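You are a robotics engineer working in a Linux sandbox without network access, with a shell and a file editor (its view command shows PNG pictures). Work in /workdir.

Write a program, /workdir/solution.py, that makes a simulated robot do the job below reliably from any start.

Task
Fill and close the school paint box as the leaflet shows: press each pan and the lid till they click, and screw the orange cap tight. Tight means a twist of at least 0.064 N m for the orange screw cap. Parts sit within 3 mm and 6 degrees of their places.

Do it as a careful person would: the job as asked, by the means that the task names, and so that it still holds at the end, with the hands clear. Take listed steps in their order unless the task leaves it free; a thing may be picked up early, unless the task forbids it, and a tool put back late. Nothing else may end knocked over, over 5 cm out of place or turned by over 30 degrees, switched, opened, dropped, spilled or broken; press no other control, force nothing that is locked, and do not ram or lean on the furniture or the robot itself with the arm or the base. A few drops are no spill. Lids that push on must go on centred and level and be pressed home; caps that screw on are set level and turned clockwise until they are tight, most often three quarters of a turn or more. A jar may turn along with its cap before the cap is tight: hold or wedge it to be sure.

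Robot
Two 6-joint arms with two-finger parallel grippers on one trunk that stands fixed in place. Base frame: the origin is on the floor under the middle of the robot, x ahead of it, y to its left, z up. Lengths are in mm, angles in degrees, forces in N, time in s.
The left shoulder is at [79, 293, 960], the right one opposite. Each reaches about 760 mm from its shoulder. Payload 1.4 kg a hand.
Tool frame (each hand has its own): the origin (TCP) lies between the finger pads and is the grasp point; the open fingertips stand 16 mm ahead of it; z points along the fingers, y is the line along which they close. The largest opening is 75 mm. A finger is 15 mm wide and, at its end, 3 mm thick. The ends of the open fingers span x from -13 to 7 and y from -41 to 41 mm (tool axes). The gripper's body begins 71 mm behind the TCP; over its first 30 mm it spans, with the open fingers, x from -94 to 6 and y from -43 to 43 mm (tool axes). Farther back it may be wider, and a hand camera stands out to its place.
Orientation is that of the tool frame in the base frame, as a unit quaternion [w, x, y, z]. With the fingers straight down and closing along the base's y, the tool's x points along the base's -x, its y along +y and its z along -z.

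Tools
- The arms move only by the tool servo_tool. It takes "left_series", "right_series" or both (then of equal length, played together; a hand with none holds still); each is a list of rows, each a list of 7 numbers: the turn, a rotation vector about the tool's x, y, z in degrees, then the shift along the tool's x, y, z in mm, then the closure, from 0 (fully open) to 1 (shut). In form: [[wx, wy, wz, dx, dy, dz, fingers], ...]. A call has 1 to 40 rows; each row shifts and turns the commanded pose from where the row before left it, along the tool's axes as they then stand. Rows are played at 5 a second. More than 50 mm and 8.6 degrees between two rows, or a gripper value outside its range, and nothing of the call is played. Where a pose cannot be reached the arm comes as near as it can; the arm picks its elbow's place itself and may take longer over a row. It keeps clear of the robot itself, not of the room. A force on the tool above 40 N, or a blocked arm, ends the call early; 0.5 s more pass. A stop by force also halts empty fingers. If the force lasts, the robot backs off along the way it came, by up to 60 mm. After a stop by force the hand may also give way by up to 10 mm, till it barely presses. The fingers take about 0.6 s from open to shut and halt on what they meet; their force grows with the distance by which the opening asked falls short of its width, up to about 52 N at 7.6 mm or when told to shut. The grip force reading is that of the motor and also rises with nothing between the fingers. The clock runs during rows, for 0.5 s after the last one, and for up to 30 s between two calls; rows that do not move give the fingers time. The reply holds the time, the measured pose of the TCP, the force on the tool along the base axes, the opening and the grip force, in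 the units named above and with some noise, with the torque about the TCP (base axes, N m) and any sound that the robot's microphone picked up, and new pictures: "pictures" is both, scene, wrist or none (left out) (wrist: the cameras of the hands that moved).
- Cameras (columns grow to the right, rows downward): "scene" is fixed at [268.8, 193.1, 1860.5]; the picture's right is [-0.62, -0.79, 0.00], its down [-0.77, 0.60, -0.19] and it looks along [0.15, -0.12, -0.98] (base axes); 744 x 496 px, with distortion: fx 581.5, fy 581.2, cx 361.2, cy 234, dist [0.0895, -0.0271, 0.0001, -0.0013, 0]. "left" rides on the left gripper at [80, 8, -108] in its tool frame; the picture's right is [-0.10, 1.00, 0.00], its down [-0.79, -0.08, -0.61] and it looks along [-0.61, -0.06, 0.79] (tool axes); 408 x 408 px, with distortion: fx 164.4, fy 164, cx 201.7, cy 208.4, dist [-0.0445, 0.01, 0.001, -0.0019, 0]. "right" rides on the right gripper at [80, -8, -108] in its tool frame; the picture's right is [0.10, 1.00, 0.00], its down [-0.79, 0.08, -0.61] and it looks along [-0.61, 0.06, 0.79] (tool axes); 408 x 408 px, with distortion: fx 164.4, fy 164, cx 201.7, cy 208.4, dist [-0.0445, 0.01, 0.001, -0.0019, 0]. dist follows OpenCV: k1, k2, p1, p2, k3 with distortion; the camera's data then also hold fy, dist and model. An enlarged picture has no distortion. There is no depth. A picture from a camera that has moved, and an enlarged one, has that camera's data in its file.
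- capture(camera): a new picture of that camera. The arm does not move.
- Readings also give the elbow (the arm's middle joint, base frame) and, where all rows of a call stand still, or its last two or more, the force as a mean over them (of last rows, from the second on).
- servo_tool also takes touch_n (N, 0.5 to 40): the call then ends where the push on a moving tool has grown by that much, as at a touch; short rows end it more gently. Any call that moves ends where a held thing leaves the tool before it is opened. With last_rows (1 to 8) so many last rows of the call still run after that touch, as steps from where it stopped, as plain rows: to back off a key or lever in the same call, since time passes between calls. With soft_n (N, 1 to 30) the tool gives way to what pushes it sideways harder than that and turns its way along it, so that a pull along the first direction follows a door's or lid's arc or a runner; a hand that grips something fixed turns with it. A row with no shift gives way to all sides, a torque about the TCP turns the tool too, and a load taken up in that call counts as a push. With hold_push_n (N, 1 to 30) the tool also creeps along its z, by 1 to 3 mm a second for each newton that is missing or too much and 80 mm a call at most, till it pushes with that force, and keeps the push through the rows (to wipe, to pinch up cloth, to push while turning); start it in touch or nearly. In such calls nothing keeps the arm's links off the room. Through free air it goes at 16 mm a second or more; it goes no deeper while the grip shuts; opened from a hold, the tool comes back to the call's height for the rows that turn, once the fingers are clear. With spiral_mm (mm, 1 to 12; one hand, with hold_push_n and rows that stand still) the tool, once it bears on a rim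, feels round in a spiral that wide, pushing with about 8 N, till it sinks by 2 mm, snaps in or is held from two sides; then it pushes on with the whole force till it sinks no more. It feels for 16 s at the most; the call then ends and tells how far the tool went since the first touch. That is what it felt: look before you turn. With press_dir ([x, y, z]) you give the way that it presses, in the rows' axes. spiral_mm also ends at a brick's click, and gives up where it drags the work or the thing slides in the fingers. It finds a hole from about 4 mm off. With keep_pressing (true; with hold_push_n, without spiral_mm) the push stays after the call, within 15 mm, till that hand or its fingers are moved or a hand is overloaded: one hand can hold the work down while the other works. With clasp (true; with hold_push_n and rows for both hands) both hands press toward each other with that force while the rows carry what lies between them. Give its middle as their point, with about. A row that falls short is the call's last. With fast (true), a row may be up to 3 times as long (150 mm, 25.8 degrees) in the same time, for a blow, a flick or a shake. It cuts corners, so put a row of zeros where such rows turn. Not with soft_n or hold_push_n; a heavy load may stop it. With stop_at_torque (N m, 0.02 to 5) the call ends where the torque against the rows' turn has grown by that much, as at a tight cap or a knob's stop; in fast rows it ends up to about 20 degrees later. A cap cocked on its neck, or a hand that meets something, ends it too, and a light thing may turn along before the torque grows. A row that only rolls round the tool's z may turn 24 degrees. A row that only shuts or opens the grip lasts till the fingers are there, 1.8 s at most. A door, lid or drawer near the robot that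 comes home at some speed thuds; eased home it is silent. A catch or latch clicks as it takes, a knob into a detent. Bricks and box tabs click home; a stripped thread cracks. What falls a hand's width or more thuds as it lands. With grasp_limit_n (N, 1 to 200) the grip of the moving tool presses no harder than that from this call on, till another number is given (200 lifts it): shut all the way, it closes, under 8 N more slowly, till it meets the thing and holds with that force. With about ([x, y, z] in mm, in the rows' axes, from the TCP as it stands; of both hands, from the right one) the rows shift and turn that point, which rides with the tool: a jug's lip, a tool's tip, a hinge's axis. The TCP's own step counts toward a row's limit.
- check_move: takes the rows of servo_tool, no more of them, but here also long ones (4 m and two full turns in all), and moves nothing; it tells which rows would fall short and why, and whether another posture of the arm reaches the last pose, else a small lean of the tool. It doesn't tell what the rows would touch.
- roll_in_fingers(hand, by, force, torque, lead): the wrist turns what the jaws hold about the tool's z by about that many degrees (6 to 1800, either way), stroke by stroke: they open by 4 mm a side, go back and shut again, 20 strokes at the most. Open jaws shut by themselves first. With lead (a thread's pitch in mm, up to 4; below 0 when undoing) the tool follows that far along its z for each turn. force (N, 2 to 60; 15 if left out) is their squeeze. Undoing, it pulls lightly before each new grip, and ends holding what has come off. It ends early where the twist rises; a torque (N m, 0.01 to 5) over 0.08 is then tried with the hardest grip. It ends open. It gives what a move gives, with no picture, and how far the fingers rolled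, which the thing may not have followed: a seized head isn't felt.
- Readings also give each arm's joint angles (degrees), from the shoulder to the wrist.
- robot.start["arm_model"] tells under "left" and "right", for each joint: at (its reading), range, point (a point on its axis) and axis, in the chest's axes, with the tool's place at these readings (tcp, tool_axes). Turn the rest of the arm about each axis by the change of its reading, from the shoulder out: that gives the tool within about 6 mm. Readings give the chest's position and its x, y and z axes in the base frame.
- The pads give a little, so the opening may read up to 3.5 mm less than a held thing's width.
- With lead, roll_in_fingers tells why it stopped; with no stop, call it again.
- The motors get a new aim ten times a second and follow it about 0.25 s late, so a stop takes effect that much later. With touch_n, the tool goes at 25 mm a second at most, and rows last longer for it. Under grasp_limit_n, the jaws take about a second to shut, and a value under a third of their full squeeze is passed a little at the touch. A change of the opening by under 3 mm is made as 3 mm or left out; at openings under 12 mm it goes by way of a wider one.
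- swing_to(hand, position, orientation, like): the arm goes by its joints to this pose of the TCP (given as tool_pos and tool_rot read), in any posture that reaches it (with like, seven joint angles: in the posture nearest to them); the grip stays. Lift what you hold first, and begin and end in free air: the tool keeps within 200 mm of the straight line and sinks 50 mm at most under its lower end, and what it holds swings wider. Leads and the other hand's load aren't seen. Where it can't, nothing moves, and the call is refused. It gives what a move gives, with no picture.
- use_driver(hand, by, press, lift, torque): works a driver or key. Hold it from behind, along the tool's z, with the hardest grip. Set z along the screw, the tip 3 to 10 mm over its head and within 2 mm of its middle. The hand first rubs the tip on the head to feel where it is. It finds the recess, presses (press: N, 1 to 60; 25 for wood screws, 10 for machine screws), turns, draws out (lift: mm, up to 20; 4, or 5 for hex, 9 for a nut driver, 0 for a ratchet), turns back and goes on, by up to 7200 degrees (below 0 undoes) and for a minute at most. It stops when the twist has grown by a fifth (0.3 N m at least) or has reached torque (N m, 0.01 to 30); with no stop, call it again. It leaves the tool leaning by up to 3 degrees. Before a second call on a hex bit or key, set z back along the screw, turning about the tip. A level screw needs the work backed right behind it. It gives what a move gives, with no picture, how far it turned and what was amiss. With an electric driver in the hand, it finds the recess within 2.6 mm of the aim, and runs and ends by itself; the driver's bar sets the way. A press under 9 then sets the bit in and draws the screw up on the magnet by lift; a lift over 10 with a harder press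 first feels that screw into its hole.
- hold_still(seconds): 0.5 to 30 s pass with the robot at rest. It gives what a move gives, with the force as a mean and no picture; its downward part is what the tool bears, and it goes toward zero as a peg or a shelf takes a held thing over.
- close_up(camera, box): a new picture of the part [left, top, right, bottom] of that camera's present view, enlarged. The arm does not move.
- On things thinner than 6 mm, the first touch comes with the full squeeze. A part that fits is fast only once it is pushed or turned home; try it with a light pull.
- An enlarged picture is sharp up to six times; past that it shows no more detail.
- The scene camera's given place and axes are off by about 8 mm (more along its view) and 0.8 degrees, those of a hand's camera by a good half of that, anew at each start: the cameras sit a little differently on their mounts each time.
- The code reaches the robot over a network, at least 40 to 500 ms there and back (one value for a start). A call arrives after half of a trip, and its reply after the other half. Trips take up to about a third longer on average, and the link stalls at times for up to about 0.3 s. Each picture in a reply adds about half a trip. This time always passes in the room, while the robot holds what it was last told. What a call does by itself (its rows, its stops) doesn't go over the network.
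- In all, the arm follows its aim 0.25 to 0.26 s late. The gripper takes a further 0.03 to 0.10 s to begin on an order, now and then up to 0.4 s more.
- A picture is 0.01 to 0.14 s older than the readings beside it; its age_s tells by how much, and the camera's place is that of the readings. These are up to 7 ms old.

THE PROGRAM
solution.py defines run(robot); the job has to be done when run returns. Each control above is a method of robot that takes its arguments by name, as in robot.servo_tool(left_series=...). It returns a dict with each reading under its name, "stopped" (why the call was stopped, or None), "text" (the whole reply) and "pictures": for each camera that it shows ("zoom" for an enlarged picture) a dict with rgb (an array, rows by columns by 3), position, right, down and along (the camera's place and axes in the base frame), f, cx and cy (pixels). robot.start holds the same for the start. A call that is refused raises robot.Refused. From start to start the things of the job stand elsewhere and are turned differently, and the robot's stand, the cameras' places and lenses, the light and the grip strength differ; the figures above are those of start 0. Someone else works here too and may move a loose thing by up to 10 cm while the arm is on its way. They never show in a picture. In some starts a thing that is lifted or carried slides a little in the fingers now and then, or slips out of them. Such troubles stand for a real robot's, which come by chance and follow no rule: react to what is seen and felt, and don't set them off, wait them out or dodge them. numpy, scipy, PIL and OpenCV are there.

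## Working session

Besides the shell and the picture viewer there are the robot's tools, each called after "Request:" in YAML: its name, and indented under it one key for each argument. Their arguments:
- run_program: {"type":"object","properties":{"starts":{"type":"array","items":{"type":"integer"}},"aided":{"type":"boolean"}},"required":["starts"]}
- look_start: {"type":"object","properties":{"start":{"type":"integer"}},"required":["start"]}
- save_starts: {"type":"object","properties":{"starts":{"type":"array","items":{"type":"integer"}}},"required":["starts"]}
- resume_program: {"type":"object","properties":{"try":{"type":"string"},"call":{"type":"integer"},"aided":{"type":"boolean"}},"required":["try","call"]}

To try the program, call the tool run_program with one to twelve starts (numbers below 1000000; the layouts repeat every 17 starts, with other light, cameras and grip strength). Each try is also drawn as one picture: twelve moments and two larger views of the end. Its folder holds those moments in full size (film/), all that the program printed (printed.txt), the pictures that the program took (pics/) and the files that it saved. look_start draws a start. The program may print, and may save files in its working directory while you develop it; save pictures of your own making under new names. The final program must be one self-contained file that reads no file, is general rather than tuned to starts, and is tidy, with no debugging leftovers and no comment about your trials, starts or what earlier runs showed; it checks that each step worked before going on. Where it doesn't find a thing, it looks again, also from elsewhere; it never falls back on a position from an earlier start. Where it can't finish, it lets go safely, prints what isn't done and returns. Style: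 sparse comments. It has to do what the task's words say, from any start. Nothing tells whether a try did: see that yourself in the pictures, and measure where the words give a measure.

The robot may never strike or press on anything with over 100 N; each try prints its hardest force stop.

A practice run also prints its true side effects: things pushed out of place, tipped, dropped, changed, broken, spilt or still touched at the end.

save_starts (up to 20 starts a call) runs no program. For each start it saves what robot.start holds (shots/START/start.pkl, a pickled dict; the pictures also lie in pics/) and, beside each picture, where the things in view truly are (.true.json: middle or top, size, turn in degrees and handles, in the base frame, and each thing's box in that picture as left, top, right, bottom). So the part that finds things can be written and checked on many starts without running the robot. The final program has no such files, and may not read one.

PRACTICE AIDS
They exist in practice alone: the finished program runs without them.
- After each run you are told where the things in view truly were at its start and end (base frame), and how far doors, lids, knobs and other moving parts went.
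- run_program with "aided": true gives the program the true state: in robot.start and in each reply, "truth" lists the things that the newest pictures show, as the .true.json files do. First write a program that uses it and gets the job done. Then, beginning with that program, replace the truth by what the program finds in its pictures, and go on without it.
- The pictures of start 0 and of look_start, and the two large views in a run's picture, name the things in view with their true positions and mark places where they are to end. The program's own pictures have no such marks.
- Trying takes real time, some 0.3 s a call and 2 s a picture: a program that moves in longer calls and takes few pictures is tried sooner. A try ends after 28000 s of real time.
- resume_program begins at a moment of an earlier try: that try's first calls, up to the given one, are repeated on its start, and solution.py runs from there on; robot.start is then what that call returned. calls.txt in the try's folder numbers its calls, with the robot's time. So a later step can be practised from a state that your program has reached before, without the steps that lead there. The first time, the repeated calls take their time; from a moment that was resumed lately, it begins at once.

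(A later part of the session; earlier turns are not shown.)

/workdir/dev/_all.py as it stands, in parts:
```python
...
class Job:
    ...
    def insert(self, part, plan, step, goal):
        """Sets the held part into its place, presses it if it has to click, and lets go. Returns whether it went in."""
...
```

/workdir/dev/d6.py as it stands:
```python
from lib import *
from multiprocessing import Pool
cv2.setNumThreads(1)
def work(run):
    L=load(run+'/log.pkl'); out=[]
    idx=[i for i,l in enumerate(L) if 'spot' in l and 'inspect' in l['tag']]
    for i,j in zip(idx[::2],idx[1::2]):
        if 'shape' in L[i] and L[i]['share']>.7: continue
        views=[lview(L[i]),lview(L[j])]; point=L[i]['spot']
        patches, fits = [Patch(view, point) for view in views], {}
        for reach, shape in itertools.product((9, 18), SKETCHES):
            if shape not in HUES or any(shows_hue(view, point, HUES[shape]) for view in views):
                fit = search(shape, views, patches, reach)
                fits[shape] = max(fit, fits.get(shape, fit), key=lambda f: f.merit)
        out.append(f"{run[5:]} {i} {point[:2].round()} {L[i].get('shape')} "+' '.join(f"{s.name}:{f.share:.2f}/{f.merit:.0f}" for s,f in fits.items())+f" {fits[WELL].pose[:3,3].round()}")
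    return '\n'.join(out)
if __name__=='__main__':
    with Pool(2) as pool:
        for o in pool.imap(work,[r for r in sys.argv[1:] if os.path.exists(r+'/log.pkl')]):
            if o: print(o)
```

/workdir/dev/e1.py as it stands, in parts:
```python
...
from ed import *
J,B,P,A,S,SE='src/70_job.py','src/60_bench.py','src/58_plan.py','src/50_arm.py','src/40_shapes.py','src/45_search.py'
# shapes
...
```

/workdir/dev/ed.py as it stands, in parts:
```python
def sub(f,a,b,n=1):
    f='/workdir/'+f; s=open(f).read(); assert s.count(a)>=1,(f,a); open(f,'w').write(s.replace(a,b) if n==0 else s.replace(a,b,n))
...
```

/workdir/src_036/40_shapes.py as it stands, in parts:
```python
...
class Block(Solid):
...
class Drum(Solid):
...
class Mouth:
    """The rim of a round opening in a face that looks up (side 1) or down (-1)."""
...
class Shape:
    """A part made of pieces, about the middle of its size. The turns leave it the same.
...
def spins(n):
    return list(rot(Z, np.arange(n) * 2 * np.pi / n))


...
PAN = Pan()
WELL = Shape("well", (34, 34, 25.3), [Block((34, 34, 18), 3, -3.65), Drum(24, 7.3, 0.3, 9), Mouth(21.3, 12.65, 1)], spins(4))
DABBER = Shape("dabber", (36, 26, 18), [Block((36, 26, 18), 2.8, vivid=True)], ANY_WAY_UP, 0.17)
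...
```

```bash
cd /workdir && cat src/70_job.py
```

```text
# ---------------------------------------------------------------- the job

HOVER = 3.0  # how far above the rim of its place a part is lined up
PUSHES = (7, 14, 20, 26)
THREAD = 3.0  # how far the cap sinks as it is screwed down
CAP_TIPS, CAP_OPENING = 25.0, 50.0  # the fingertips' height and the opening between two strokes on the cap
CREEP = 2.5  # degrees a row: a faster stroke overshoots its stop, and the rebound lifts the well out
TAPS = [0.62 * np.sqrt(k) * rot(Z, 2.4 * k) @ X for k in (0, *range(18))]  # where it is aimed on each further try


def widest_opening(tool, width, terrain, gaps):
    """The widest of the openings, each a gap more than the width, at which the fingers meet nothing new."""
    room = [terrain.clearance(apply(tool, hand_points(width + extra))) for extra in (0, *gaps)]
    fitting = itertools.takewhile(lambda k: room[k + 1] > min(room[0] - 1, 0), range(len(gaps)))
    return min(width + gaps[max(fitting, default=0)], OPEN)


def lift_for(shape):
    """How far a part is lifted to be clear of what stands around it. A large one dips farther as the arm sags."""
    return max(29, 0.45 * norm(shape.half))


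def behind_box(point):
    return point[0] > BOX_HALF[0] and abs(point[1]) < BOX_HALF[1] + 30


def is_in_place(place, step):
    shape, miss = step.shape, place[:3, 3] - step.goal[:3, 3]
    if shape in (CAP, BRUSH):
        angle = np.arccos(min(place[:3, 2] @ step.goal[:3, 2], 1))
    else:
        angle = angle_between(place[:3, :3], step.goal[:3, :3], shape.turns)
    return norm(miss[:2]) < 3 and -5 < miss[2] < 2.5 and angle < min(6 * DEG, 3 / shape.half.max())


class Job:
    """Carries out the leaflet's steps. failed, pokes and heard concern the step in hand, views the part that is held."""

    def __init__(self, robot):
        self.bench, self.done = Bench(robot), {}
        self.failed, self.pokes, self.heard, self.views = [], 0, 0, []

    @property
    def clicked(self):
        return self.bench.arms[0].clicked_since(self.heard)

    def carry_out(self):
        self.bench.start_up()
        self.bench.survey()
        for step in STEPS[len(PAINTS):]:
            self.persist(self.bring_forward, step)
        for step in STEPS:
            if step.shape is LID:
                self.review()
            self.fit_in(step)

    def review(self):
        """Makes sure that all parts have stayed in their places."""
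        for step in STEPS[:-1]:
            part = self.done[step.name]
            if step.shape is PAN and sum(self.bench.clicks) < len(PAINTS):
                with contextlib.suppress(Setback):
                    self.poke(part, step)
            elif step.shape not in (PAN, WELL):
                arm = self.bench.nearest_arm(part.spot)
                self.bench.go_and_see(arm, part.spot, 230)
                if self.seat_seen(arm, part, part.pose).share < 0.8:
                    part.home = False
                    self.fit_in(step, self.done.pop(step.name))

    def fit_in(self, step, doubted=None):
        self.done[step.name] = self.persist(self.advance, step, doubted)

    def persist(self, attempt, step, doubted=None):
        """Repeats an attempt with the step's part until it is through, recovering from setbacks. Returns the part."""
        bench, part = self.bench, doubted
        self.failed, self.pokes, self.heard = [], 0, len(bench.clicks)
        for _ in range(20):
            try:
                if doubted:
                    self.recover(part, step)
                part, doubted = part if self.clicked and part else bench.held() or bench.part_for(step), None
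                if attempt(part, step):
                    return part
            except Setback:
                doubted = part
        raise Failure(f"the {step.name} does not go in")

    def bring_forward(self, part, step):
        """Takes a part away from behind the box, where the pans would hide it."""
        if part.holder or behind_box(part.spot):
            self.transfer(part, step, False)
        return not part.holder and not behind_box(part.spot)

    def advance(self, part, step):
        """One transfer, push or twist that gets the part nearer to being home."""
        if self.shows_bottom(part) and not part.holder:
            part.pose, part.paints = part.pose @ pose(rot(X, np.pi)), []
        if self.clicked and step.shape in CLICKING and not part.holder:
            part.pose, part.home = step.goal, True
        elif part.holder or self.pokes > 2 or not is_in_place(part.pose, step):
            self.pokes = 0
            self.transfer(part, step, part.shape is not PAN or bool(part.paints))
        elif step.shape in CLICKING:
            self.pokes += 1
            self.poke(part, step)
        elif step.shape is CAP:
            self.tighten(part, step)
        else:
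            part.pose = self.rest_seen(part, step)
            part.home = is_in_place(part.pose, step)
        return part.home

    def shows_bottom(self, part):
        """A pan that looks white is upside down if the white one is in already, or if it will not click."""
        return part.looks_white and not self.clicked and (bool(self.done) or self.pokes > 2)

    def transfer(self, part, step, direct):
        """Takes a part to its goal, if it may go there direct, or to a spot on the board from which that is easier."""
        plan = self.plan_for(part, step)
        if not part.holder and not self.take(part, plan, step, direct):
            return
        cost, goal = plan.to_goal(part.holder, part.hold, part.width)
        direct = direct or bool(part.paints)
        direct &= part is self.bench.part_for(step) and not self.shows_bottom(part) and cost <= min(plan.to_spot(part)[0], 99)
        if not (direct and self.insert(part, plan, step, goal)):
            self.put_down(part, plan)

    def plan_for(self, part, step):
        for arm in self.bench.arms:
            arm.cal.unpin()
        return Plan(self.bench.arms, self.bench.terrain(part), part.shape, step.goal, self.bench.shunned)

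    def recover(self, part, step):
        """Gets the hands into free air, and finds out where the part is."""
        seated = self.clicked and step.shape in CLICKING
        if part.holder and (seated or part.shortfall > 6):
            part.pose, part.holder = part.holder.tool @ part.hold, None
        for arm in self.bench.arms:
            if not arm.parked:
                if part.holder is not arm and arm.asked == 0:
                    arm.let_go(min(max(arm.opening + 6, 20), OPEN))
                arm.slide(raised(arm.tool, lift_for(part.shape) + 6), pace=12, may_stop=True)
        if not part.holder and not seated:
            self.bench.look_again(part)

    def find(self, arm, part, place, first=False):
        """The pose in which the arm's camera sees a part that is expected about a place, at its last known height."""
        sight = unit(place[:3, 3] - arm.cal.camera(arm.q)[:3, 3])
        place = moved(place, sight * (part.spot[2] - place[2, 3]) * sight[2] / (sight[2] ** 2 + 0.15))
        spread, clarity = sigmas((4, 4, 2), (2, 2, 5)), part.shape.clarity
        model = unhidden(part.shape, self.bench.terrain(part))
        view = arm.look(apply(place, part.shape.corners), 12 if first else 6)
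        fit = track(part.shape, view, place, spread, Z, model)
        if first and fit.share < 0.65 * clarity:
            view = arm.look(apply(place, part.shape.corners), 30)
            fit = max(fit, track(part.shape, view, place, 1.5 * spread, Z, model, 25), key=lambda each: each.share)
        stranger = Part(part.shape, fit.pose)
        stranger.note_paint(view, fit.pose)
        if fit.share < 0.5 * clarity or (norm(gap(place, fit.pose)[:3]) > 10 and part.unlikeness(stranger) > 0.1):
            raise Setback("the part is not where it was")
        part.paints += stranger.paints
        return fit.pose

    def take(self, part, plan, step, direct):
        """Picks a part up. Returns False if, seen from close by, it lies so that another grasp is needed."""
        _, arm, expected, grasp, hold, part.width = plan.first_grasp(part.pose, direct, self.failed)
        self.failed.append((arm, expected @ grasp))
        opening = widest_opening(expected @ grasp, part.width, plan.roomy, (7, 10, 14))
        self.bench.use(arm).travel(backed(expected @ grasp, 32), self.bench.airspace(), opening=opening)
        if over_box(part.spot):
            self.bench.sight_box(arm, part.spot, 110)
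        place = self.find(arm, part, expected, True)
        if norm(gap(expected, place)[3:]) > 12 * DEG or arm.room(place @ grasp)[1] < -4:
            part.pose = place
            return False
        for height in (12, 0, 0):
            if norm(gap(arm.tool, place @ grasp)[:3]) < 1.2:
                break
            arm.slide(backed(place @ grasp, height), pace=10 if height else 4)
            arm.settle(1.0)
            place = self.find(arm, part, place)
        arm.grip(0, grasp_limit_n=step.grip)
        part.pose, part.holder, self.views = place, arm, []
        if abs(part.shortfall - 1.5) > 4.5:
            part.holder = None
            arm.let_go(opening)
            raise Setback("the fingers missed the part")
        part.hold = part.first_hold = part.taken_hold = moved(hold, gap(hold, inv(arm.tool) @ place) * (1, 0, 1, 0, 1, 0))
        lifted = raised(arm.cal.tool(arm.goal), lift_for(part.shape))
        too_near_leaflet = max(apply(place, LID.corners)[:, 0].max() - 95, 0) * (part.shape is LID)
        arm.slide(lifted, moved(lifted, -too_near_leaflet * X), pace=12)
        self.check_hold(part)
        self.failed.pop()
        return True

    def check_hold(self, part):
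        """Measures how the part sits between the fingers, from the latest pictures since it last slid.

        Unless they clearly show otherwise, it is taken to be where it was gripped; it slides only as its weight pulls it.
        """
        arm, shape, model = part.holder, part.shape, unhidden(part.shape, self.bench.terrain(), True)
        if part.shortfall > 6:
            raise Setback("the part has slipped out")
        view = arm.look(apply(arm.tool @ part.hold, shape.corners), 7)
        view.cam, view.frame = arm.cal.mount(), view.tool
        sight = unit(part.hold[:3, 3] - view.eye)
        across = np.r_[np.cross(Y, sight), 0, 0, 0]
        along = np.r_[sight * (1, 0, 1) * (2 if shape in (PAN, WELL, CAP) else 0.5), 0, 0, 0]
        spread = np.diag(sigmas(0.4, (0.7, 2.5, 0.7)) ** 2) + np.outer(across, across) + np.outer(along, along)
        steady = Fit(model, [view], part.hold, spread, (1.5, 1, 0.7))
        if steady.share < 0.8 * shape.clarity:
            up = np.r_[view.tool[2, :3] * (1, 0, 1), 0, 0, 0]
            loose = spread + 16 * np.outer(up, up) + np.diag(sigmas(0, (0, 8, 0)) ** 2)
            slid = track(shape, view, part.hold, loose, Y, model)
            clearer = slid.share > 0.6 * shape.clarity and slid.merit > steady.merit + 0.2 * steady.count
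            if clearer and gap(part.taken_hold, slid.pose) @ up < 3:
                part.hold, part.first_hold, self.views = slid.pose, slid.pose, []
        self.views = self.views[-3:] + [view]
        part.hold = Fit(model, self.views, part.hold, spread, (1.5, 1, 0.7), part.first_hold).pose

    def bring(self, part, place):
        carried = apply(part.hold, part.shape.rim)
        part.holder.travel(place @ inv(part.hold), self.bench.airspace(), carried, above=lift_for(part.shape) - 9)
        part.holder.settle(4.0, 2)
        self.check_hold(part)

    def release(self, part, terrain, gaps):
        """Lets go and rises in stages, opening wider as the room allows, so that nothing is lifted along."""
        arm, terrain = part.holder, terrain.widened(2)
        part.pose, part.holder = arm.tool @ part.hold, None
        arm.let_go(widest_opening(arm.tool, part.width, terrain, gaps), 1.5 if self.clicked else 0.7)
        for height in (5, 7, 20):
            wedged = arm.opening > arm.asked + 1.5
            wider = widest_opening(arm.tool, part.width, terrain, gaps)
            arm.rise(height, opening=max(wider, arm.opening + 4 if wedged else arm.asked))

    def put_down(self, part, plan):
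        arm = part.holder
        arm.cal.unpin()
        place = plan.to_spot(part)[1]
        self.bring(part, raised(place, lift_for(part.shape) - 5))
        arm.slide(raised(place, 3) @ inv(part.hold), pace=6)
        arm.touch_down()
        if (arm.tool @ part.hold)[2, 3] > place[2, 3] + 6.5 and len(plan.spots):
            self.bench.shunned.add(apply(place, part.shape.corners))
            raise Setback("something is in the way")
        self.release(part, plan.terrain, (7, 10, 16))
        part.pose = raised(part.pose, place[2, 3] - part.spot[2])
        if np.sort(abs(part.pose[2, :3]))[1] > 0.12:
            self.bench.look_again(part)

    def offset(self, part, place):
        """The step from where the held part is seen to be to the given pose."""
        self.check_hold(part)
        view = self.bench.sight_box(part.holder, place[:3, 3], max(75, norm(part.shape.half)), False)
        miss = gap(view.tool @ part.hold, place)
        if norm(miss[:3]) > 25:
            raise Setback("the part is far off its place")
        return miss

    def insert(self, part, plan, step, goal):
        """Sets the held part into its place, presses it if it has to click, and lets go. Returns whether it went in."""
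        arm, aims, above = part.holder, iter(TAPS), raised(goal, lift_for(part.shape))
        self.bring(part, above)
        if not any(self.bench.sight_box(arm, goal[:3, 3], radius).sure for radius in (110, 170)):
            return False
        for _ in range(3):
            if not np.isfinite(plan.to_goal(arm, part.hold, part.width)[0]):
                break
            arm.slide(above @ inv(part.hold))
            arm.settle(2.0)
            self.line_up(part, raised(goal, step.depth + HOVER))
            if self.feel_in(part, goal, step.depth, itertools.islice(aims, 6)):
                if part.shape in CLICKING and not self.clicked:
                    arm.press(goal[:3, 3], PUSHES)
                self.release(part, plan.terrain, (3.5, 5, 7, 10))
                part.pose = goal
                if part.shape not in CLICKING and self.seat_seen(arm, part, goal).share < 0.85:
                    raise Setback("the part may not be in its place")
                return True
            arm.slide(raised(arm.tool, lift_for(part.shape) - 10), pace=6)
            self.check_hold(part)
        return False

    def line_up(self, part, place):
        arm = part.holder
        arm.slide(raised(place, 10) @ inv(part.hold), raised(place, -2) @ inv(part.hold), pace=2.5)
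        for _ in range(4):
            miss = self.offset(part, place)
            if abs(miss[:2]).max() < 0.6 and abs(miss[2]) < 2 and abs(miss[3:]).max() * norm(part.shape.half) < 0.8:
                break
            arm.nudge(0.8 * carry_over(place[:3, 3], arm.tool[:3, 3]) @ miss)
            arm.dip(8)

    def feel_in(self, part, goal, depth, aims):
        """Sets the part down lightly, again and again and aiming anew each time, until it sinks past the rim."""
        arm, floor = part.holder, -0.55 * depth
        arm.dip(0, HOVER + depth + 3)
        for aim in (*aims, None):
            miss = self.offset(part, goal)
            if self.clicked or (miss[2] > floor and norm(miss[:2]) < 3):
                return True
            if aim is None or norm(miss[:2]) > 8:
                return False
            floor = min(floor, max(miss[2], -depth - 2) + 0.6 * depth)
            # The part rests on the rim, so its height shows how far off its distance from the camera is.
            sight = unit(goal[:3, 3] - arm.cal.camera(arm.q)[:3, 3])
            miss[:3] += aim - sight * np.clip(miss[2] + depth, -1.5, 1.5) * sight[2] / (sight[2] ** 2 + 0.4)
            arm.nudge(0.8 * carry_over(goal[:3, 3], arm.tool[:3, 3]) @ (miss * (1, 1, 0, 0, 0, 1)))
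            arm.dip(depth + 10)

    def seat_view(self, arm, part, place):
        self.bench.sight_box(arm, place[:3, 3], max(75, norm(part.shape.half)), False)
        return arm.look(apply(place, part.shape.corners), 8)

    def seat_seen(self, arm, part, place):
        """The fit of a part to a place in the box, as the arm's camera sees it from where it is."""
        return seat_fit(part.shape, self.bench.terrain(part), [self.seat_view(arm, part, place)], place)

    def rest_seen(self, part, step):
        """The pose of a part in its place, seen from the side: it lies either flat or with one end on the rim."""
        arm, terrain, rise = self.bench.nearest_arm(part.spot), self.bench.terrain(part), 0.44 * step.depth
        self.bench.go_and_see(arm, part.spot, 200, wish=7 * (X - Z))
        view = self.seat_view(arm, part, step.goal)
        rests = [moved(step.goal, (0, 0, abs(end) * rise, end * rise / part.shape.half.max())) for end in (0, 1, -1)]
        shares = [seat_fit(part.shape, terrain, [view], rest).share for rest in rests]
        return rests[np.argmax(np.add(shares, (0.12, 0, 0)))]

    def poke(self, part, step):
        """Presses a part that lies in its place home, with the shut fingertips."""
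        arms, terrain = self.bench.arms, self.bench.terrain().widened(3)
        top = np.r_[step.goal[:2, 3], terrain.at(part.spot)]
        turns = facing(YAWS[:, None], TILTS[TILTS >= 0]).reshape(-1, 3, 3)
        tools = pose(turns, top + 6 * Z - turns @ (3, 0, TIP))
        costs = np.array([strain(arm, tools, 0, terrain, (0, 0), 2) + slant(tools) + arm.parked for arm in arms])
        side, k = np.unravel_index(costs.argmin(), costs.shape)
        if not np.isfinite(costs[side, k]):
            return
        arm = self.bench.use(arms[side])
        arm.travel(raised(tools[k], 15), self.bench.airspace(), opening=0)
        self.bench.sight_box(arm, top, 110)
        arm.slide(tools[k], pace=4)
        arm.settle()
        arm.touch_down()
        arm.press(top, PUSHES)
        arm.slide(raised(arm.tool, 30), pace=10)
        arm.grip(OPEN)
        if not self.clicked:
            raise Setback("the part does not click")

    def stroke_for(self, cap, axis):
        """The arm and the tool poses about the cap's axis, in clockwise order, that turn it best."""
        terrain, options = self.bench.terrain(cap).widened(1), []
        turns = facing(-np.arange(48)[:, None] * TURN_STEP, TILTS)
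        tools = pose(turns, -turns @ NIP)
        tools[..., 2, 3] = CAP_TIPS - (turns[..., 2, :] @ finger_sections(0)[0, :3].reshape(-1, 3).T).min(-1)
        for arm in self.bench.arms:
            worst = costs = strain(arm, axis @ tools, 2 * CAP.half[0], terrain, (0, 12, 18), 4) + slant(tools) / 2
            for length in range(1, 19):
                worst = np.maximum(worst, np.roll(costs, -length, 0))
                first, tilt = np.unravel_index(worst.argmin(), worst.shape)
                options.append((worst.min() + 16 / length, arm, tools[first, tilt], length * TURN_STEP))
        cost, arm, start, sweep = min(options, key=lambda option: option[0])
        if not np.isfinite(cost):
            raise Failure("no hand can turn the cap")
        return arm, pose(rot(Z, -np.arange(0, sweep + 1, CREEP) * DEG)) @ start

    def tighten(self, cap, step):
        """Turns the cap stroke by stroke until it has sunk and twice in a row stops the turn at once."""
        axis, halfway = pose(None, step.goal[:3, 3] * (1, 1, 0)), raised(step.goal, -THREAD / 2)
        arm, stroke = self.stroke_for(cap, axis)
        self.bench.use(arm).travel(raised(axis, 25) @ stroke[0], self.bench.airspace(), opening=CAP_OPENING)
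        stops = 0
        for _ in range(30):
            fit = self.seat_seen(arm, cap, halfway)
            if fit.share < 0.6:
                raise Setback("the cap is not on its neck")
            cap.pose, axis = pose(None, fit.pose[:3, 3]), pose(None, fit.pose[:3, 3] * (1, 1, 0))
            if stops > 1 and cap.spot[2] < halfway[2, 3] + 0.3:
                arm.rise(20)
                cap.home = True
                return
            stopped, turned = self.turn_cap(arm, axis @ stroke, cap)
            stops = stops + 1 if stopped and turned * CREEP < 15 else 0
            arm.let_go(CAP_OPENING)
            arm.rise(14)
            arm.follow(arm.cal.joints(raised(axis, 14) @ stroke[:max(turned, 1):3][::-1])[0])
        raise Failure("the cap does not get tight")

    def turn_cap(self, arm, stroke, cap):
        """One stroke with a light push. Returns whether the twist stopped it, and after how many of its poses."""
        for height in (12, 0):
            arm.slide(raised(stroke[0], height), pace=6)
            arm.settle(1.0)
        self.bench.sight_box(arm, cap.spot, 75, False)
        arm.slide(stroke[0], pace=6)
        arm.settle()
        if arm.grip(0, may_stop=True, grasp_limit_n=20) or abs(arm.opening + 1.2 - 2 * CAP.half[0]) > 2:
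            return False, 0
        start, commands = arm.tool, []
        for arm.goal in arm.cal.joints(stroke)[0]:
            commands.append(arm.goal + arm.trim + arm.load(-3 * Z, cap.spot))
        arm.play(commands[:1] * 2)
        stop = arm.play(commands[1:] + commands[-1:] * 2, may_stop=True, stop_at_torque=0.16)
        return "torque" in (stop or ""), round(-gap(start, arm.tool)[5] / (CREEP * DEG))

    def left_to_do(self):
        return [step for step in STEPS if step.name not in self.done]

    def stand_clear(self):
        """Puts down whatever is still held, and takes the arms away."""
        troubles, part = (Failure, Setback, self.bench.robot.Refused), self.bench.held()
        if part:
            with contextlib.suppress(*troubles):
                self.put_down(part, self.plan_for(part, self.left_to_do()[0]))
        for arm in self.bench.arms:
            if arm.asked == 0:
                with contextlib.suppress(*troubles):
                    arm.touch_down()
                    arm.let_go(min(arm.opening + 8, OPEN))
            with contextlib.suppress(*troubles):
                self.bench.park(arm)


def run(robot):
    job = Job(robot)
    try:
        job.carry_out()
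    except Exception as reason:
        print(f"Stopped: {reason}. Not done:", ", ".join(step.name for step in job.left_to_do()))
    job.stand_clear()
```

```bash
cd /workdir && cp -r src src_038 && timeout 550 python dev/d6.py runs/038_start190 runs/038_start19[1-4] 2>&1 | cut -c1-170 | head -60
```

```text
038_start190 62 [146.  45.] None pan:0.45/8 well:0.44/11 [120.  58.  13.]
038_start190 90 [149.  42.] None pan:0.44/6 well:0.59/52 [120.  56.  13.]
038_start190 92 [146.  74.] None pan:0.26/-20 well:0.25/-20 [148.  76.   7.]
038_start190 94 [-160. -396.] None pan:0.44/6 well:0.51/18 [-144. -399.   -8.]
038_start190 96 [110.  70.] None pan:0.48/13 well:0.58/49 [122.  57.  12.]
038_start190 98 [-171.  339.] None pan:0.31/-13 well:0.33/-9 [-172.  341.   -1.]
038_start190 100 [-160.  405.] None pan:0.39/-1 well:0.30/-22 [-162.  401.  -13.]
038_start190 102 [-255. -465.] None pan:0.23/-18 well:0.29/-13 [-251. -471.  -30.]
038_start190 104 [-242.   46.] None pan:0.34/-8 well:0.35/-8 [-254.   41.   -6.]
038_start190 106 [-255. -341.] None pan:0.37/-4 well:0.48/15 [-251. -338.   15.]
038_start190 127 [129.  49.] None pan:0.42/3 well:0.58/49 [121.  56.  12.]
038_start190 129 [-241. -356.] None pan:0.43/3 well:0.43/5 [-240. -349.   -7.]
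038_start190 131 [-250.  282.] None pan:0.38/-2 well:0.37/-6 [-246.  276.   -8.]
038_start190 133 [-242.  309.] None pan:0.30/-14 well:0.30/-15 [-240.  320.  -18.]
038_start190 135 [ 105. -418.] None pan:0.34/-7 well:0.30/-15 [ 100. -412.    1.]
038_start190 137 [-240.  -68.] None pan:0.45/5 well:0.38/-3 [-240.  -61.  -19.]
038_start190 139 [-244.  125.] None pan:0.46/10 well:0.32/-11 [-251.  128.  -13.]
038_start190 141 [-254. -276.] None pan:0.44/6 well:0.38/-2 [-249. -284.   -3.]
038_start190 143 [-238. -254.] None pan:0.39/-2 well:0.38/-4 [-248. -265.    7.]
038_start194 83 [-129.  -17.] None pan:0.47/12 well:0.41/1 [-129.  -21.  -20.]
```

```bash
cd /workdir && cat src/60_bench.py
```

```text
# ---------------------------------------------------------------- the bench and what is on it

IN_FRONT = (500.0, 40.0, 752.0)  # the middle of the table area in which the box is looked for


class Part:
    """A loose part: where it lies, or which arm holds it and how, and the colours seen of its paint."""

    def __init__(self, shape, place):
        self.shape, self.pose = shape, place
        self.holder, self.width, self.home, self.paints = None, 0.0, False, []
        self.hold, self.first_hold, self.taken_hold = None, None, None

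    @property
    def spot(self):
        return self.pose[:3, 3]

    @property
    def shortfall(self):
        """How much narrower than the part the opening of the hand that holds it is."""
        return self.width * (1 - self.shape.squash) - self.holder.opening

    def cover(self, terrain):
        for hull in self.shape.hulls:
            terrain.add(apply(self.pose, hull))

    @property
    def paint(self):
        return np.median(self.paints, 0)

    @property
    def looks_white(self):
        return bool(self.paints) and min(PAINTS, key=lambda name: paint_distance(self.paint, PAINTS[name])) == "white"

    def unlikeness(self, other):
        return paint_distance(self.paint, other.paint) if self.paints and other.paints else 0.1

    def note_paint(self, view, place):
        paint = paint_seen(view, place) if self.shape is PAN and place[2, 2] > 0.7 else None
        if paint is not None:
            self.paints.append(paint)


class Bench:
    """Both arms, and what is known of the things in front of them."""

    def __init__(self, robot):
        self.robot, self.parts, self.clicks = robot, [], []
        self.arms = [Arm(robot, hand, pose(None, IN_FRONT), self.clicks) for hand in HANDS]
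        self.fixed = furniture(pose(None, IN_FRONT))
        self.shunned = Terrain()  # where nothing is to be put down
        self.surveyed = False

    def terrain(self, without=None):
        terrain = self.fixed.copy()
        for part in self.parts:
            if part is not without and part.holder is None:
                part.cover(terrain)
        return terrain

    def airspace(self):
        """The terrain with room to spare, raised everywhere while the place of some part is unknown."""
        terrain = self.terrain().widened(10)
        return Terrain(np.maximum(terrain.height, 30 if self.surveyed else 60)) if self.missing() else terrain

    def held(self):
        return next((part for part in self.parts if part.holder), None)

    def missing(self):
        have = collections.Counter(part.shape for part in self.parts)
        return list((collections.Counter(step.shape for step in STEPS) - have).elements())

    def park(self, arm):
        side = SIDE[arm.hand]
        if not arm.parked:
            arm.travel(inv(arm.cal.box) @ pose(facing(side * 50, 10), (245, side * 520, 930)), self.airspace(), opening=OPEN)
        arm.parked = True

    def use(self, arm):
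        for other in self.arms:
            if other is not arm:
                self.park(other)
        arm.parked = False
        return arm

    def nearest_arm(self, point):
        return self.arms[int(apply(self.arms[0].cal.box, [point])[0, 1] < 0)]

    def go_and_see(self, arm, point, distance, earlier=(), wish=-3 * Z):
        """Takes the arm to where it sees the point, about along the wish and unlike the earlier lines of sight."""
        terrain, options = self.airspace(), []
        for scale, slant in itertools.product((1, 1.3, 1.7), (20, 5)):
            tools, sight, cost = arm.vantages(point, scale * distance, terrain, slant)
            cost += 1.2 * (scale - 1) - sight @ wish + (slant < 20) * 0.1
            for before in earlier:
                cost += 2 * np.exp(-(norm(sight - before) / 0.4) ** 2)
            options += zip(cost, tools, sight)
        if not options:
            raise Failure("there is no place to look from")
        _, tool, sight = min(options, key=lambda option: option[0])
        with contextlib.suppress(Setback):
            self.use(arm).travel(tool, terrain, opening=OPEN)
        return sight

    def landmarks(self, view):
        """The edges of the box and of the pans that have clicked into it, as far as no part hides them."""
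        pans = [part for part in self.parts if part.home and part.shape is PAN]
        frames = BOX_EDGES
        for pan in pans:
            frames = frames[(abs(frames.points - pan.spot)[:, :2] > np.divide(PAN_SLOT, 2) + 0.5).any(1)]
        cakes = [PAN.edges(view, pan.pose).placed(pan.pose) for pan in pans]
        edges = Edges.join([frames] + [cake[cake.points[:, 2] > 17.5][::2] for cake in cakes])
        for part in self.parts:
            place = view.tool @ part.hold if part.holder is view.arm else part.pose
            if norm(place[:2, 3]) < 220:
                edges = edges[~part.shape.hides(place, view.eye, edges.points + 0.7 * unit(view.eye - edges.points))]
        return edges

    def sight_box(self, arm, middle=None, radius=0.0, learn=True):
        """A picture of the box, with the camera's pose corrected by it if view.sure.

        A picture of just a part of it also pins the arm's calibration there.
        """
        view = arm.look(corners((-62, -110, 10), (62, 110, 10)), 5) if middle is None else arm.look(middle, radius)
        view.sure = arm.find_box(view, self.landmarks(view), learn)
        if view.sure and middle is not None:
            arm.cal.pin(view.q, view.cam)
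        return view

    def landmarks_seen(self, view):
        """Those landmarks that show in a view, and those that should but do not."""
        edges, _, _, strength = find_steps(view, self.landmarks(view), 0.7)
        return edges[strength > 3.5 * view.grain], edges[strength <= 3.5 * view.grain]

    def covered_spots(self, view):
        """Points in the box where something unknown hides the landmarks, each with a score."""
        lost = self.landmarks_seen(view)[1].points
        near = norm(lost[:, None] - lost) < 18
        return [(some.sum() / 30, view.on_plane(view.pixels(lost[some].mean(0))[0], 20)) for some in near]

    def locate_box(self):
        earlier = []
        for arm, shift in zip(self.arms * 3, (0, 0, 150, -150, 300, -300)):
            earlier.append(self.go_and_see(arm, shift * Y, 380, earlier))
            wide = arm.look(shift * Y, 260)
            for guess in box_guesses(wide, 200 + abs(shift), 3.0):
                close = arm.look(apply(guess, corners((-62, -110, 10), (62, 110, 10))), 25)
                fit = Fit(lambda *_: BOX_EDGES, [close], guess, sigmas(15, 4), (10, 8, 6, 4, 2, 1, 1))
                if fit.share > 0.75 and fit.support > 100:
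                    box = pose(None, IN_FRONT + fit.pose[:3, 3] * (1, 1, 0))
                    for each in self.arms:
                        each.cal.box = box
                    self.fixed = furniture(box)
                    return
        raise Failure("the box was not found")

    def start_up(self):
        for arm in self.arms:
            self.park(arm)
            arm.find_fingers()
        self.locate_box()
        for arm in self.arms:
            earlier = []
            for distance in (260, 200, 380, 200, 260):
                earlier.append(self.go_and_see(arm, 0 * X, distance, earlier))
                self.sight_box(arm)
            if len(arm.cal.sightings) < 3:
                raise Failure(f"the {arm.hand} camera does not make out the box")

    def views_of(self, point, distance, radius, count=2):
        """Pictures of a point from several sides. In the box, its landmarks are masked out."""
        arm, earlier, views = self.nearest_arm(point), [], []
        for _ in range(count):
            earlier.append(self.go_and_see(arm, point, distance, earlier))
            pinned = over_box(point) and self.sight_box(arm, point, 110).sure
            views.append(arm.look(point, radius))
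            if pinned:
                marks = self.landmarks_seen(views[-1])[0]
                for spot, along in zip(marks.points, marks.along):
                    views[-1].block([spot - 2 * along, spot + 2 * along], 0.2)
        return views

    def add(self, shape, views, fit):
        """Takes a part into the list, unless it is there already."""
        if any(norm(part.spot - fit.pose[:3, 3]) < 12 for part in self.parts):
            return
        part = Part(shape, above_table(shape, fit.pose, views))
        for k, view in enumerate(views):
            part.note_paint(view, fit.seen_by(view, k))
        if shape not in self.missing():
            twins = [other for other in self.parts if other.shape is shape and not other.home]
            if not twins:
                return
            self.parts.remove(min(twins, key=part.unlikeness))
        self.parts.append(part)

    def inspect(self, point):
        views = self.views_of(point, 210, 42)
        found = identify(views, point)
        if found:
            self.add(found[0], views, found[1])

    def explained(self, point):
        """Whether a known part accounts for edges around this point."""
        return any((abs(apply(inv(part.pose), [point])[0]) < part.shape.half + 9 * (not part.home)).all() for part in self.parts)

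    def scan(self, points, least=0.35, earlier=()):
        """Looks at the table around these points, and inspects what it finds there until no part is missing."""
        tiles, spots = [], []
        for point in points:
            arm = self.nearest_arm(point)
            self.go_and_see(arm, point, 300, earlier)
            view = self.sight_box(arm) if norm(point) < 300 else None
            if view and view.sure and norm(point) < 120 and self.surveyed:
                spots += self.covered_spots(view)
            tiles.append((arm.look(point, 125), point))
        for view, _ in tiles:
            view.cam = view.arm.cal.camera(view.q)
        for shape in STREAKS:
            streaks = [streak(view, point, 150, *STREAKS[shape][:2]) for view, point in tiles if shape in self.missing()]
            for length, place in sorted(streaks, key=lambda found: -found[0])[:3]:
                if length and shape in self.missing():
                    radius = norm(shape.half) + 15
                    views = self.views_of(place[:3, 3], 2 * radius, radius)
                    fit = fit_long(shape, views, place[:3, 3])
                    if fit and fit.share > 0.55:
                        self.add(shape, views, fit)
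        spots += [(score * (0.6 if point[0] < -232 else 1), point) for view, middle in tiles
                  for score, point in enclosed_spots(view, middle, 150) if -260 < point[0] < 165 and not over_box(point, 12)]
        queue = []
        for score, point in sorted(spots, key=lambda spot: -spot[0]):
            if score > least and not self.explained(point) and all(norm(point - other) > 24 for other in queue):
                queue.append(point)
        count = len(self.missing())
        for point in sorted(queue[:count], key=lambda p: p[1]) + queue[count:count + 8]:
            if any(shape in SKETCHES for shape in self.missing()) and not self.explained(point):
                self.inspect(point)

    def survey(self):
        """Searches the whole table, each time from other places, until all parts are found."""
        for shift, least, earlier in ((0, 0.35, ()), (75, 0.25, [-Z]), (-40, 0.2, [unit(X - Z)])):
            if self.missing():
                rows = [y + shift for y in (380, 230, 80, -80, -230, -380)] + [-455] * (shift > 0)
                self.scan([np.array([x, y, 0.0]) for y in rows for x in (-145, 40)], least, earlier)
        if self.missing():
            raise Failure("not found: " + ", ".join(shape.name for shape in self.missing()))
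        self.surveyed = True

    def look_in_box(self, part):
        """Measures the pose of a part that is in the box about where it was thought to be. Returns whether it is."""
        shape, terrain, radius = part.shape, self.terrain(part), norm(part.shape.half) + 18
        views, model = self.views_of(part.spot, max(210, 2 * radius), radius, 3), unhidden(shape, terrain)
        fit = seat_fit(shape, terrain, views, part.pose)
        if fit.share < 0.8:
            starts = [track(shape, view, part.pose, sigmas(3, 5), axis, model).pose for view in views for axis in (X, Y, Z)]
            fit = max((Fit(model, views, start, sigmas(4, 8), (4, 3, 2, 1, 0.7), slack=0.3) for start in [part.pose] + starts),
                      key=lambda each: each.merit)
        found = fit.share > 0.6 * shape.clarity
        part.pose = fit.pose if found else part.pose
        return found

    def look_again(self, part):
        """Finds a part anew that is not, or may not be, as it was last seen."""
        point = part.spot * (1, 1, 0) + (18 if over_box(part.spot) else 6) * Z
        if over_box(point) and part in self.parts and self.look_in_box(part):
            return
        self.parts = [other for other in self.parts if other is not part]
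        if part.shape in SKETCHES:
            self.inspect(point)
        for offsets in ([0 * X], [90 * Y, -90 * Y]):
            if self.missing():
                self.scan([point * (1, 1, 0) + offset for offset in offsets])
        self.survey()

    def part_for(self, step):
        """The part that a step asks for. Pans are told apart by matching all their colours at once."""
        parts = [part for part in self.parts if part.shape is step.shape and not part.home]
        if step.shape is not PAN:
            return parts[0]
        names = list(PAINTS)[-len(parts):]
        costs = [[paint_distance(part.paint, PAINTS[name]) ** 2 if part.paints else 0 for part in parts] for name in names]
        return parts[linear_sum_assignment(costs)[1][0]]
```

```bash
cd /workdir && python - <<'E'
import sys; sys.path.insert(0,'dev')
from ed import sub
sub('src/46_spot.py',"    if fit.share < 0.6:\n        return None","    if fit.share < 0.6 and fit.merit < 33:\n        return None")
sub('src/40_shapes.py',"""WELL = Shape("well", (34, 34, 25.3), [Block((34, 34, 18), 3, -3.65), Drum(24, 7.3, 0.3, 9), Mouth(21.3, 12.65, 1)], spins(4))""",
"""WELL = Shape("well", (34, 34, 25.3), [Block((34, 34, 18), 3, -3.65), Drum(24, 7.3, 0.3, 9), Mouth(21.3, 12.65, 1)], spins(4),
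             clarity=0.9)""")
E
cat dev/build.py; python dev/build.py dev/dbg.py && timeout 500 python dev/z9.py 2>&1 | tail -15
```

```text
import glob,sys
s=''.join(open(f).read() for f in sorted(glob.glob('/workdir/src/[0-9]*.py')))
for f in sys.argv[1:]: s+='\n\n'+open(f).read()
open('/workdir/solution.py','w').write(s); compile(s,'solution.py','exec'); print(len(s.split('\n')),'lines')
2435 lines
[-19.27  10.32  46.44]
[-19.32  10.35  35.43]
[-18.49  10.35  33.85] [ 0.  0. -0.  0.  0.  0.]
[-18.67  10.45   3.82] None -5.139179928077283
0.5027413368225098 5.243429094223316 False [np.True_, np.True_, np.True_, np.True_, np.True_, np.True_, np.True_]
```

```bash
cd /workdir && cat dev/dbg.py
```

```text
import pickle,time,inspect as _insp,traceback
np.set_printoptions(precision=1,suppress=True,linewidth=200)
LOG=[]; OUT=open('trace.txt','w',buffering=1); JOB=[None]; CALLS=[0]; BRIEF=[]
def dg(s): return np.r_[s[:3],s[3:]/DEG]
def now(): return max(a.reply['time'] for a in JOB[0].bench.arms) if JOB[0] else 0
def P(*a): print(f'[{now():.0f}|{len(LOG)-1}]',*a,file=OUT)
def B(*a): P('**',*a); BRIEF.append((f'[{now():.0f}] '+' '.join(map(str,a)))[:700 if 'Error' in str(a) else 110])
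def tl(T): return round(np.arccos(np.clip(-T[2,2],-1,1))/DEG)
def wrap(owner,name,before=None,after=None):
    f=getattr(owner,name) if not isinstance(owner,dict) else owner[name]
    def g(*a,**k):
        if before: before(*a,**k)
        r=f(*a,**k)
        if after: after(r,*a,**k)
        return r
    if isinstance(owner,dict): owner[name]=g
    else: setattr(owner,name,g)
def callers():
    f=_insp.currentframe(); o=[]
    while f:
        if f.f_code.co_name not in('g','callers','<lambda>','_look','_play','_sb'): o.append(f.f_code.co_name)
        f=f.f_back
    return o
def _v(r,self,pic,cam): self.jpg=cv2.imencode('.jpg',pic['rgb'][...,::-1],[1,95,cv2.IMWRITE_JPEG_SAMPLING_FACTOR,cv2.IMWRITE_JPEG_SAMPLING_FACTOR_444])[1]
wrap(View,'__init__',after=_v)
def _look(v,self,*a,**k):
    v.log=dict(tag='<'.join(callers()[:2]),jpg=v.jpg,bgr=True,f=v.f,centre=v.centre,cam=v.cam,tool=v.tool,opening=v.opening,hand=self.hand,q=v.q,time=self.reply['time'],truth=self.truth); LOG.append(v.log)
wrap(Arm,'look',after=_look)
def _track(f,shape,v,place,*a,**k):
    if 'check_hold' in v.log['tag']: P('   slid?',round(f.share,2),f.count,dg(gap(place,f.pose))); return
    v.log.update(uv=v.pixels(shape.edges(v,f.pose).placed(f.pose).points)[0].astype('f4'),share=f.share,shape=shape.name,start=place,pose=f.pose,fcam=v.cam)
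    P('   track',v.log['tag'],round(f.share,2),f.count,dg(gap(place,f.pose)),'open',v.opening)
wrap(globals(),'track',after=_track)
def _ch0(s,part,*a): part.was=part.hold
def _ch(r,s,part,*a):
    v=s.views[-1]; m=unhidden(part.shape,s.bench.terrain(),True); f=Fit(m,[v],part.hold,sigmas(.001,.001),(.7,))
    v.log.update(uv=v.pixels(m(v,part.hold).placed(part.hold).points)[0].astype('f4'),share=f.share,shape=part.shape.name,start=part.was,pose=part.hold,first=part.first_hold,fcam=v.cam)
    P('   hold',v.log['tag'][11:],round(f.share,2),f.count,len(s.views),dg(gap(part.was,part.hold)),'open',v.opening)
wrap(Job,'check_hold',before=_ch0,after=_ch)
TRUTH={}
def _listen(r,s,reply):
    for t in reply.get('truth') or []: TRUTH[t['name']]=t
    s.truth=reply.get('truth')
wrap(Arm,'listen',after=_listen)
def _box(ok,self,v,edges,learn=True):
    v.log.update(uv=v.pixels(edges.points)[0].astype('f4'),share=v.fit.share,ok=ok,learn=learn,fcam=v.cam,info=v.fit.info)
    P('   box',self.hand[0],ok,round(v.fit.share,2),v.fit.count,dg(gap(np.eye(4),v.fit.pose)))
wrap(Arm,'find_box',after=_box)
def _seat(f,shape,terrain,views,place):
    for v in views: v.log.update(uv=v.pixels(unhidden(shape,terrain)(v,f.pose).placed(f.pose).points)[0].astype('f4'),share=f.share,shape=shape.name,start=place,pose=f.pose,fcam=v.cam)
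    P('   seat',shape.name,len(views),round(f.share,2),f.count,dg(gap(place,f.pose)))
wrap(globals(),'seat_fit',after=_seat)
wrap(Bench,'look_in_box',after=lambda r,s,part:P('  in_box',r,part.spot,part.pose[2,:3]*100))
wrap(Job,'poke',before=lambda s,part,step:B(' poke',step.name))
def _id(r,views,point):
    for k,v in enumerate(views):
        v.log.update(spot=point)
        if r: T=r[1].seen_by(v,k); v.log.update(uv=v.pixels(r[0].edges(v,T).placed(T).points)[0].astype('f4'),share=r[1].share,shape=r[0].name,pose=r[1].pose)
    P('  identify',point,r and (r[0].name,round(r[1].share,2),r[1].pose[:3,3],180-tl(r[1].pose)))
wrap(globals(),'identify',after=_id)
def _note(r,self,reply):
    ex=[l[:170] for l in reply['text'].split('\n') if l and not l.startswith(('time','left_','right_','chest','left joints','right joints'))]
    if JOB[0] and (reply.get('stopped') or any('heard' in e or 'reach' in e for e in ex)): (P if all('snap' in e or 'torque' in e or ('blocked' in e and 'press' in callers()) or 'stops so far' in e for e in ex) else B)('  !!',self.hand,callers()[2:5],ex)
wrap(Arm,'note',after=_note)
def FM(a): return np.array(a.reply[a.hand+'_wrist_force']),np.array(a.reply[a.hand+'_moment'])*100
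wrap(Job,'__init__',after=lambda r,s,robot:JOB.__setitem__(0,s))
STEP=[0]
wrap(Job,'fit_in',before=lambda s,step,*a:(STEP.__setitem__(0,step.name),P('=====',step.name,'cpu',round(time.process_time()),MEM())))
wrap(Plan,'first_grasp',after=lambda r,s,place,*a:P('plan',r.arm.hand,'at',place[:3,3],'w',r.width,'tilt',tl(r.place@r.grasp),'cost',round(r.cost,1),'g',r.grasp[:3,3],'askew',round(norm(log(r.hold@r.grasp))/DEG),'margin',round(r.arm.room(r.place@r.grasp)[1])))
wrap(Job,'take',after=lambda r,s,part,*a:B('replan') if not r else P(' taken',part.holder.opening,'paint',part.paints and (np.median(part.paints,0)*100).round()))
wrap(Job,'bring',before=lambda s,part,place:P(' bring',callers()[0],place[:3,3],'tilt',tl(place@inv(part.hold)),'up',place[2,:3]))
wrap(Job,'insert',after=lambda r,s,part,plan,step,goal:(P if r else B)(' inserted',step.name,r,dg(gap(goal,part.pose))))
def _off(r,s,part,place,*a,**k):
    LOG[-1].update(part=moved(place,-r),hold=part.hold,vtool=LOG[-1].get('fcam',LOG[-1]['cam'])@inv(part.holder.cal.mount()),step=STEP[0]); P('  offset',callers()[1],dg(r),'F',FM(part.holder)[0])
wrap(Job,'offset',after=_off)
wrap(Arm,'press',after=lambda r,a,*x:P('  pressed clicks',sum(a.clicks),*FM(a)))
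wrap(Arm,'let_go',before=lambda a,o,*x:P('  let_go',o,*FM(a),'at',a.tool[:3,3],'yaw',round(np.arctan2(-a.tool[0,1],a.tool[1,1])/DEG),'w',a.opening))
wrap(Bench,'look_again',before=lambda s,part:P(' look_again',part.shape.name,part.spot))
wrap(Bench,'scan',before=lambda s,pts,*a:P(' scan',len(pts),[x.name for x in s.missing()]))
wrap(Job,'stroke_for',after=lambda r,s,cap,*a:P(' stroke',r[0].hand,len(r[1]),tl(r[1][0]),r[1][0][:3,3]))
wrap(Job,'turn_cap',after=lambda r,s,a,*x:P('  turned',r,a.opening,*FM(a)))
def _sb(self,*a): Exception.__init__(self,*a); B('SETBACK',STEP[0],str(a[0])[:60],*callers()[1:4])
Setback.__init__=_sb
def save(**kw): pickle.dump(LOG,open('log.pkl','wb'))
_co=Job.carry_out
def _co2(s):
    try: _co(s)
    except (Failure,Setback): raise
    except Exception: B(traceback.format_exc()[-700:]); raise
Job.carry_out=_co2
_run=run
def run(robot):
    try: _run(robot)
    except Exception: B(traceback.format_exc()[-700:])
    finally:
        save(); print('\n'.join(BRIEF[:8])); print('done',len(JOB[0].done),'cpu',round(time.process_time()),'clicks',sum(JOB[0].bench.clicks),'mem',MEM())
def _sv(r,b):
    if not hasattr(b,'dumped'):
        b.dumped=1; pickle.dump(dict(parts=[(p.shape.name,p.pose,p.paints) for p in b.parts],cal=[(a.cal.box,a.cal.seat,a.cal.values) for a in b.arms]),open('parts.pkl','wb'))
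wrap(Bench,'survey',after=_sv)
```

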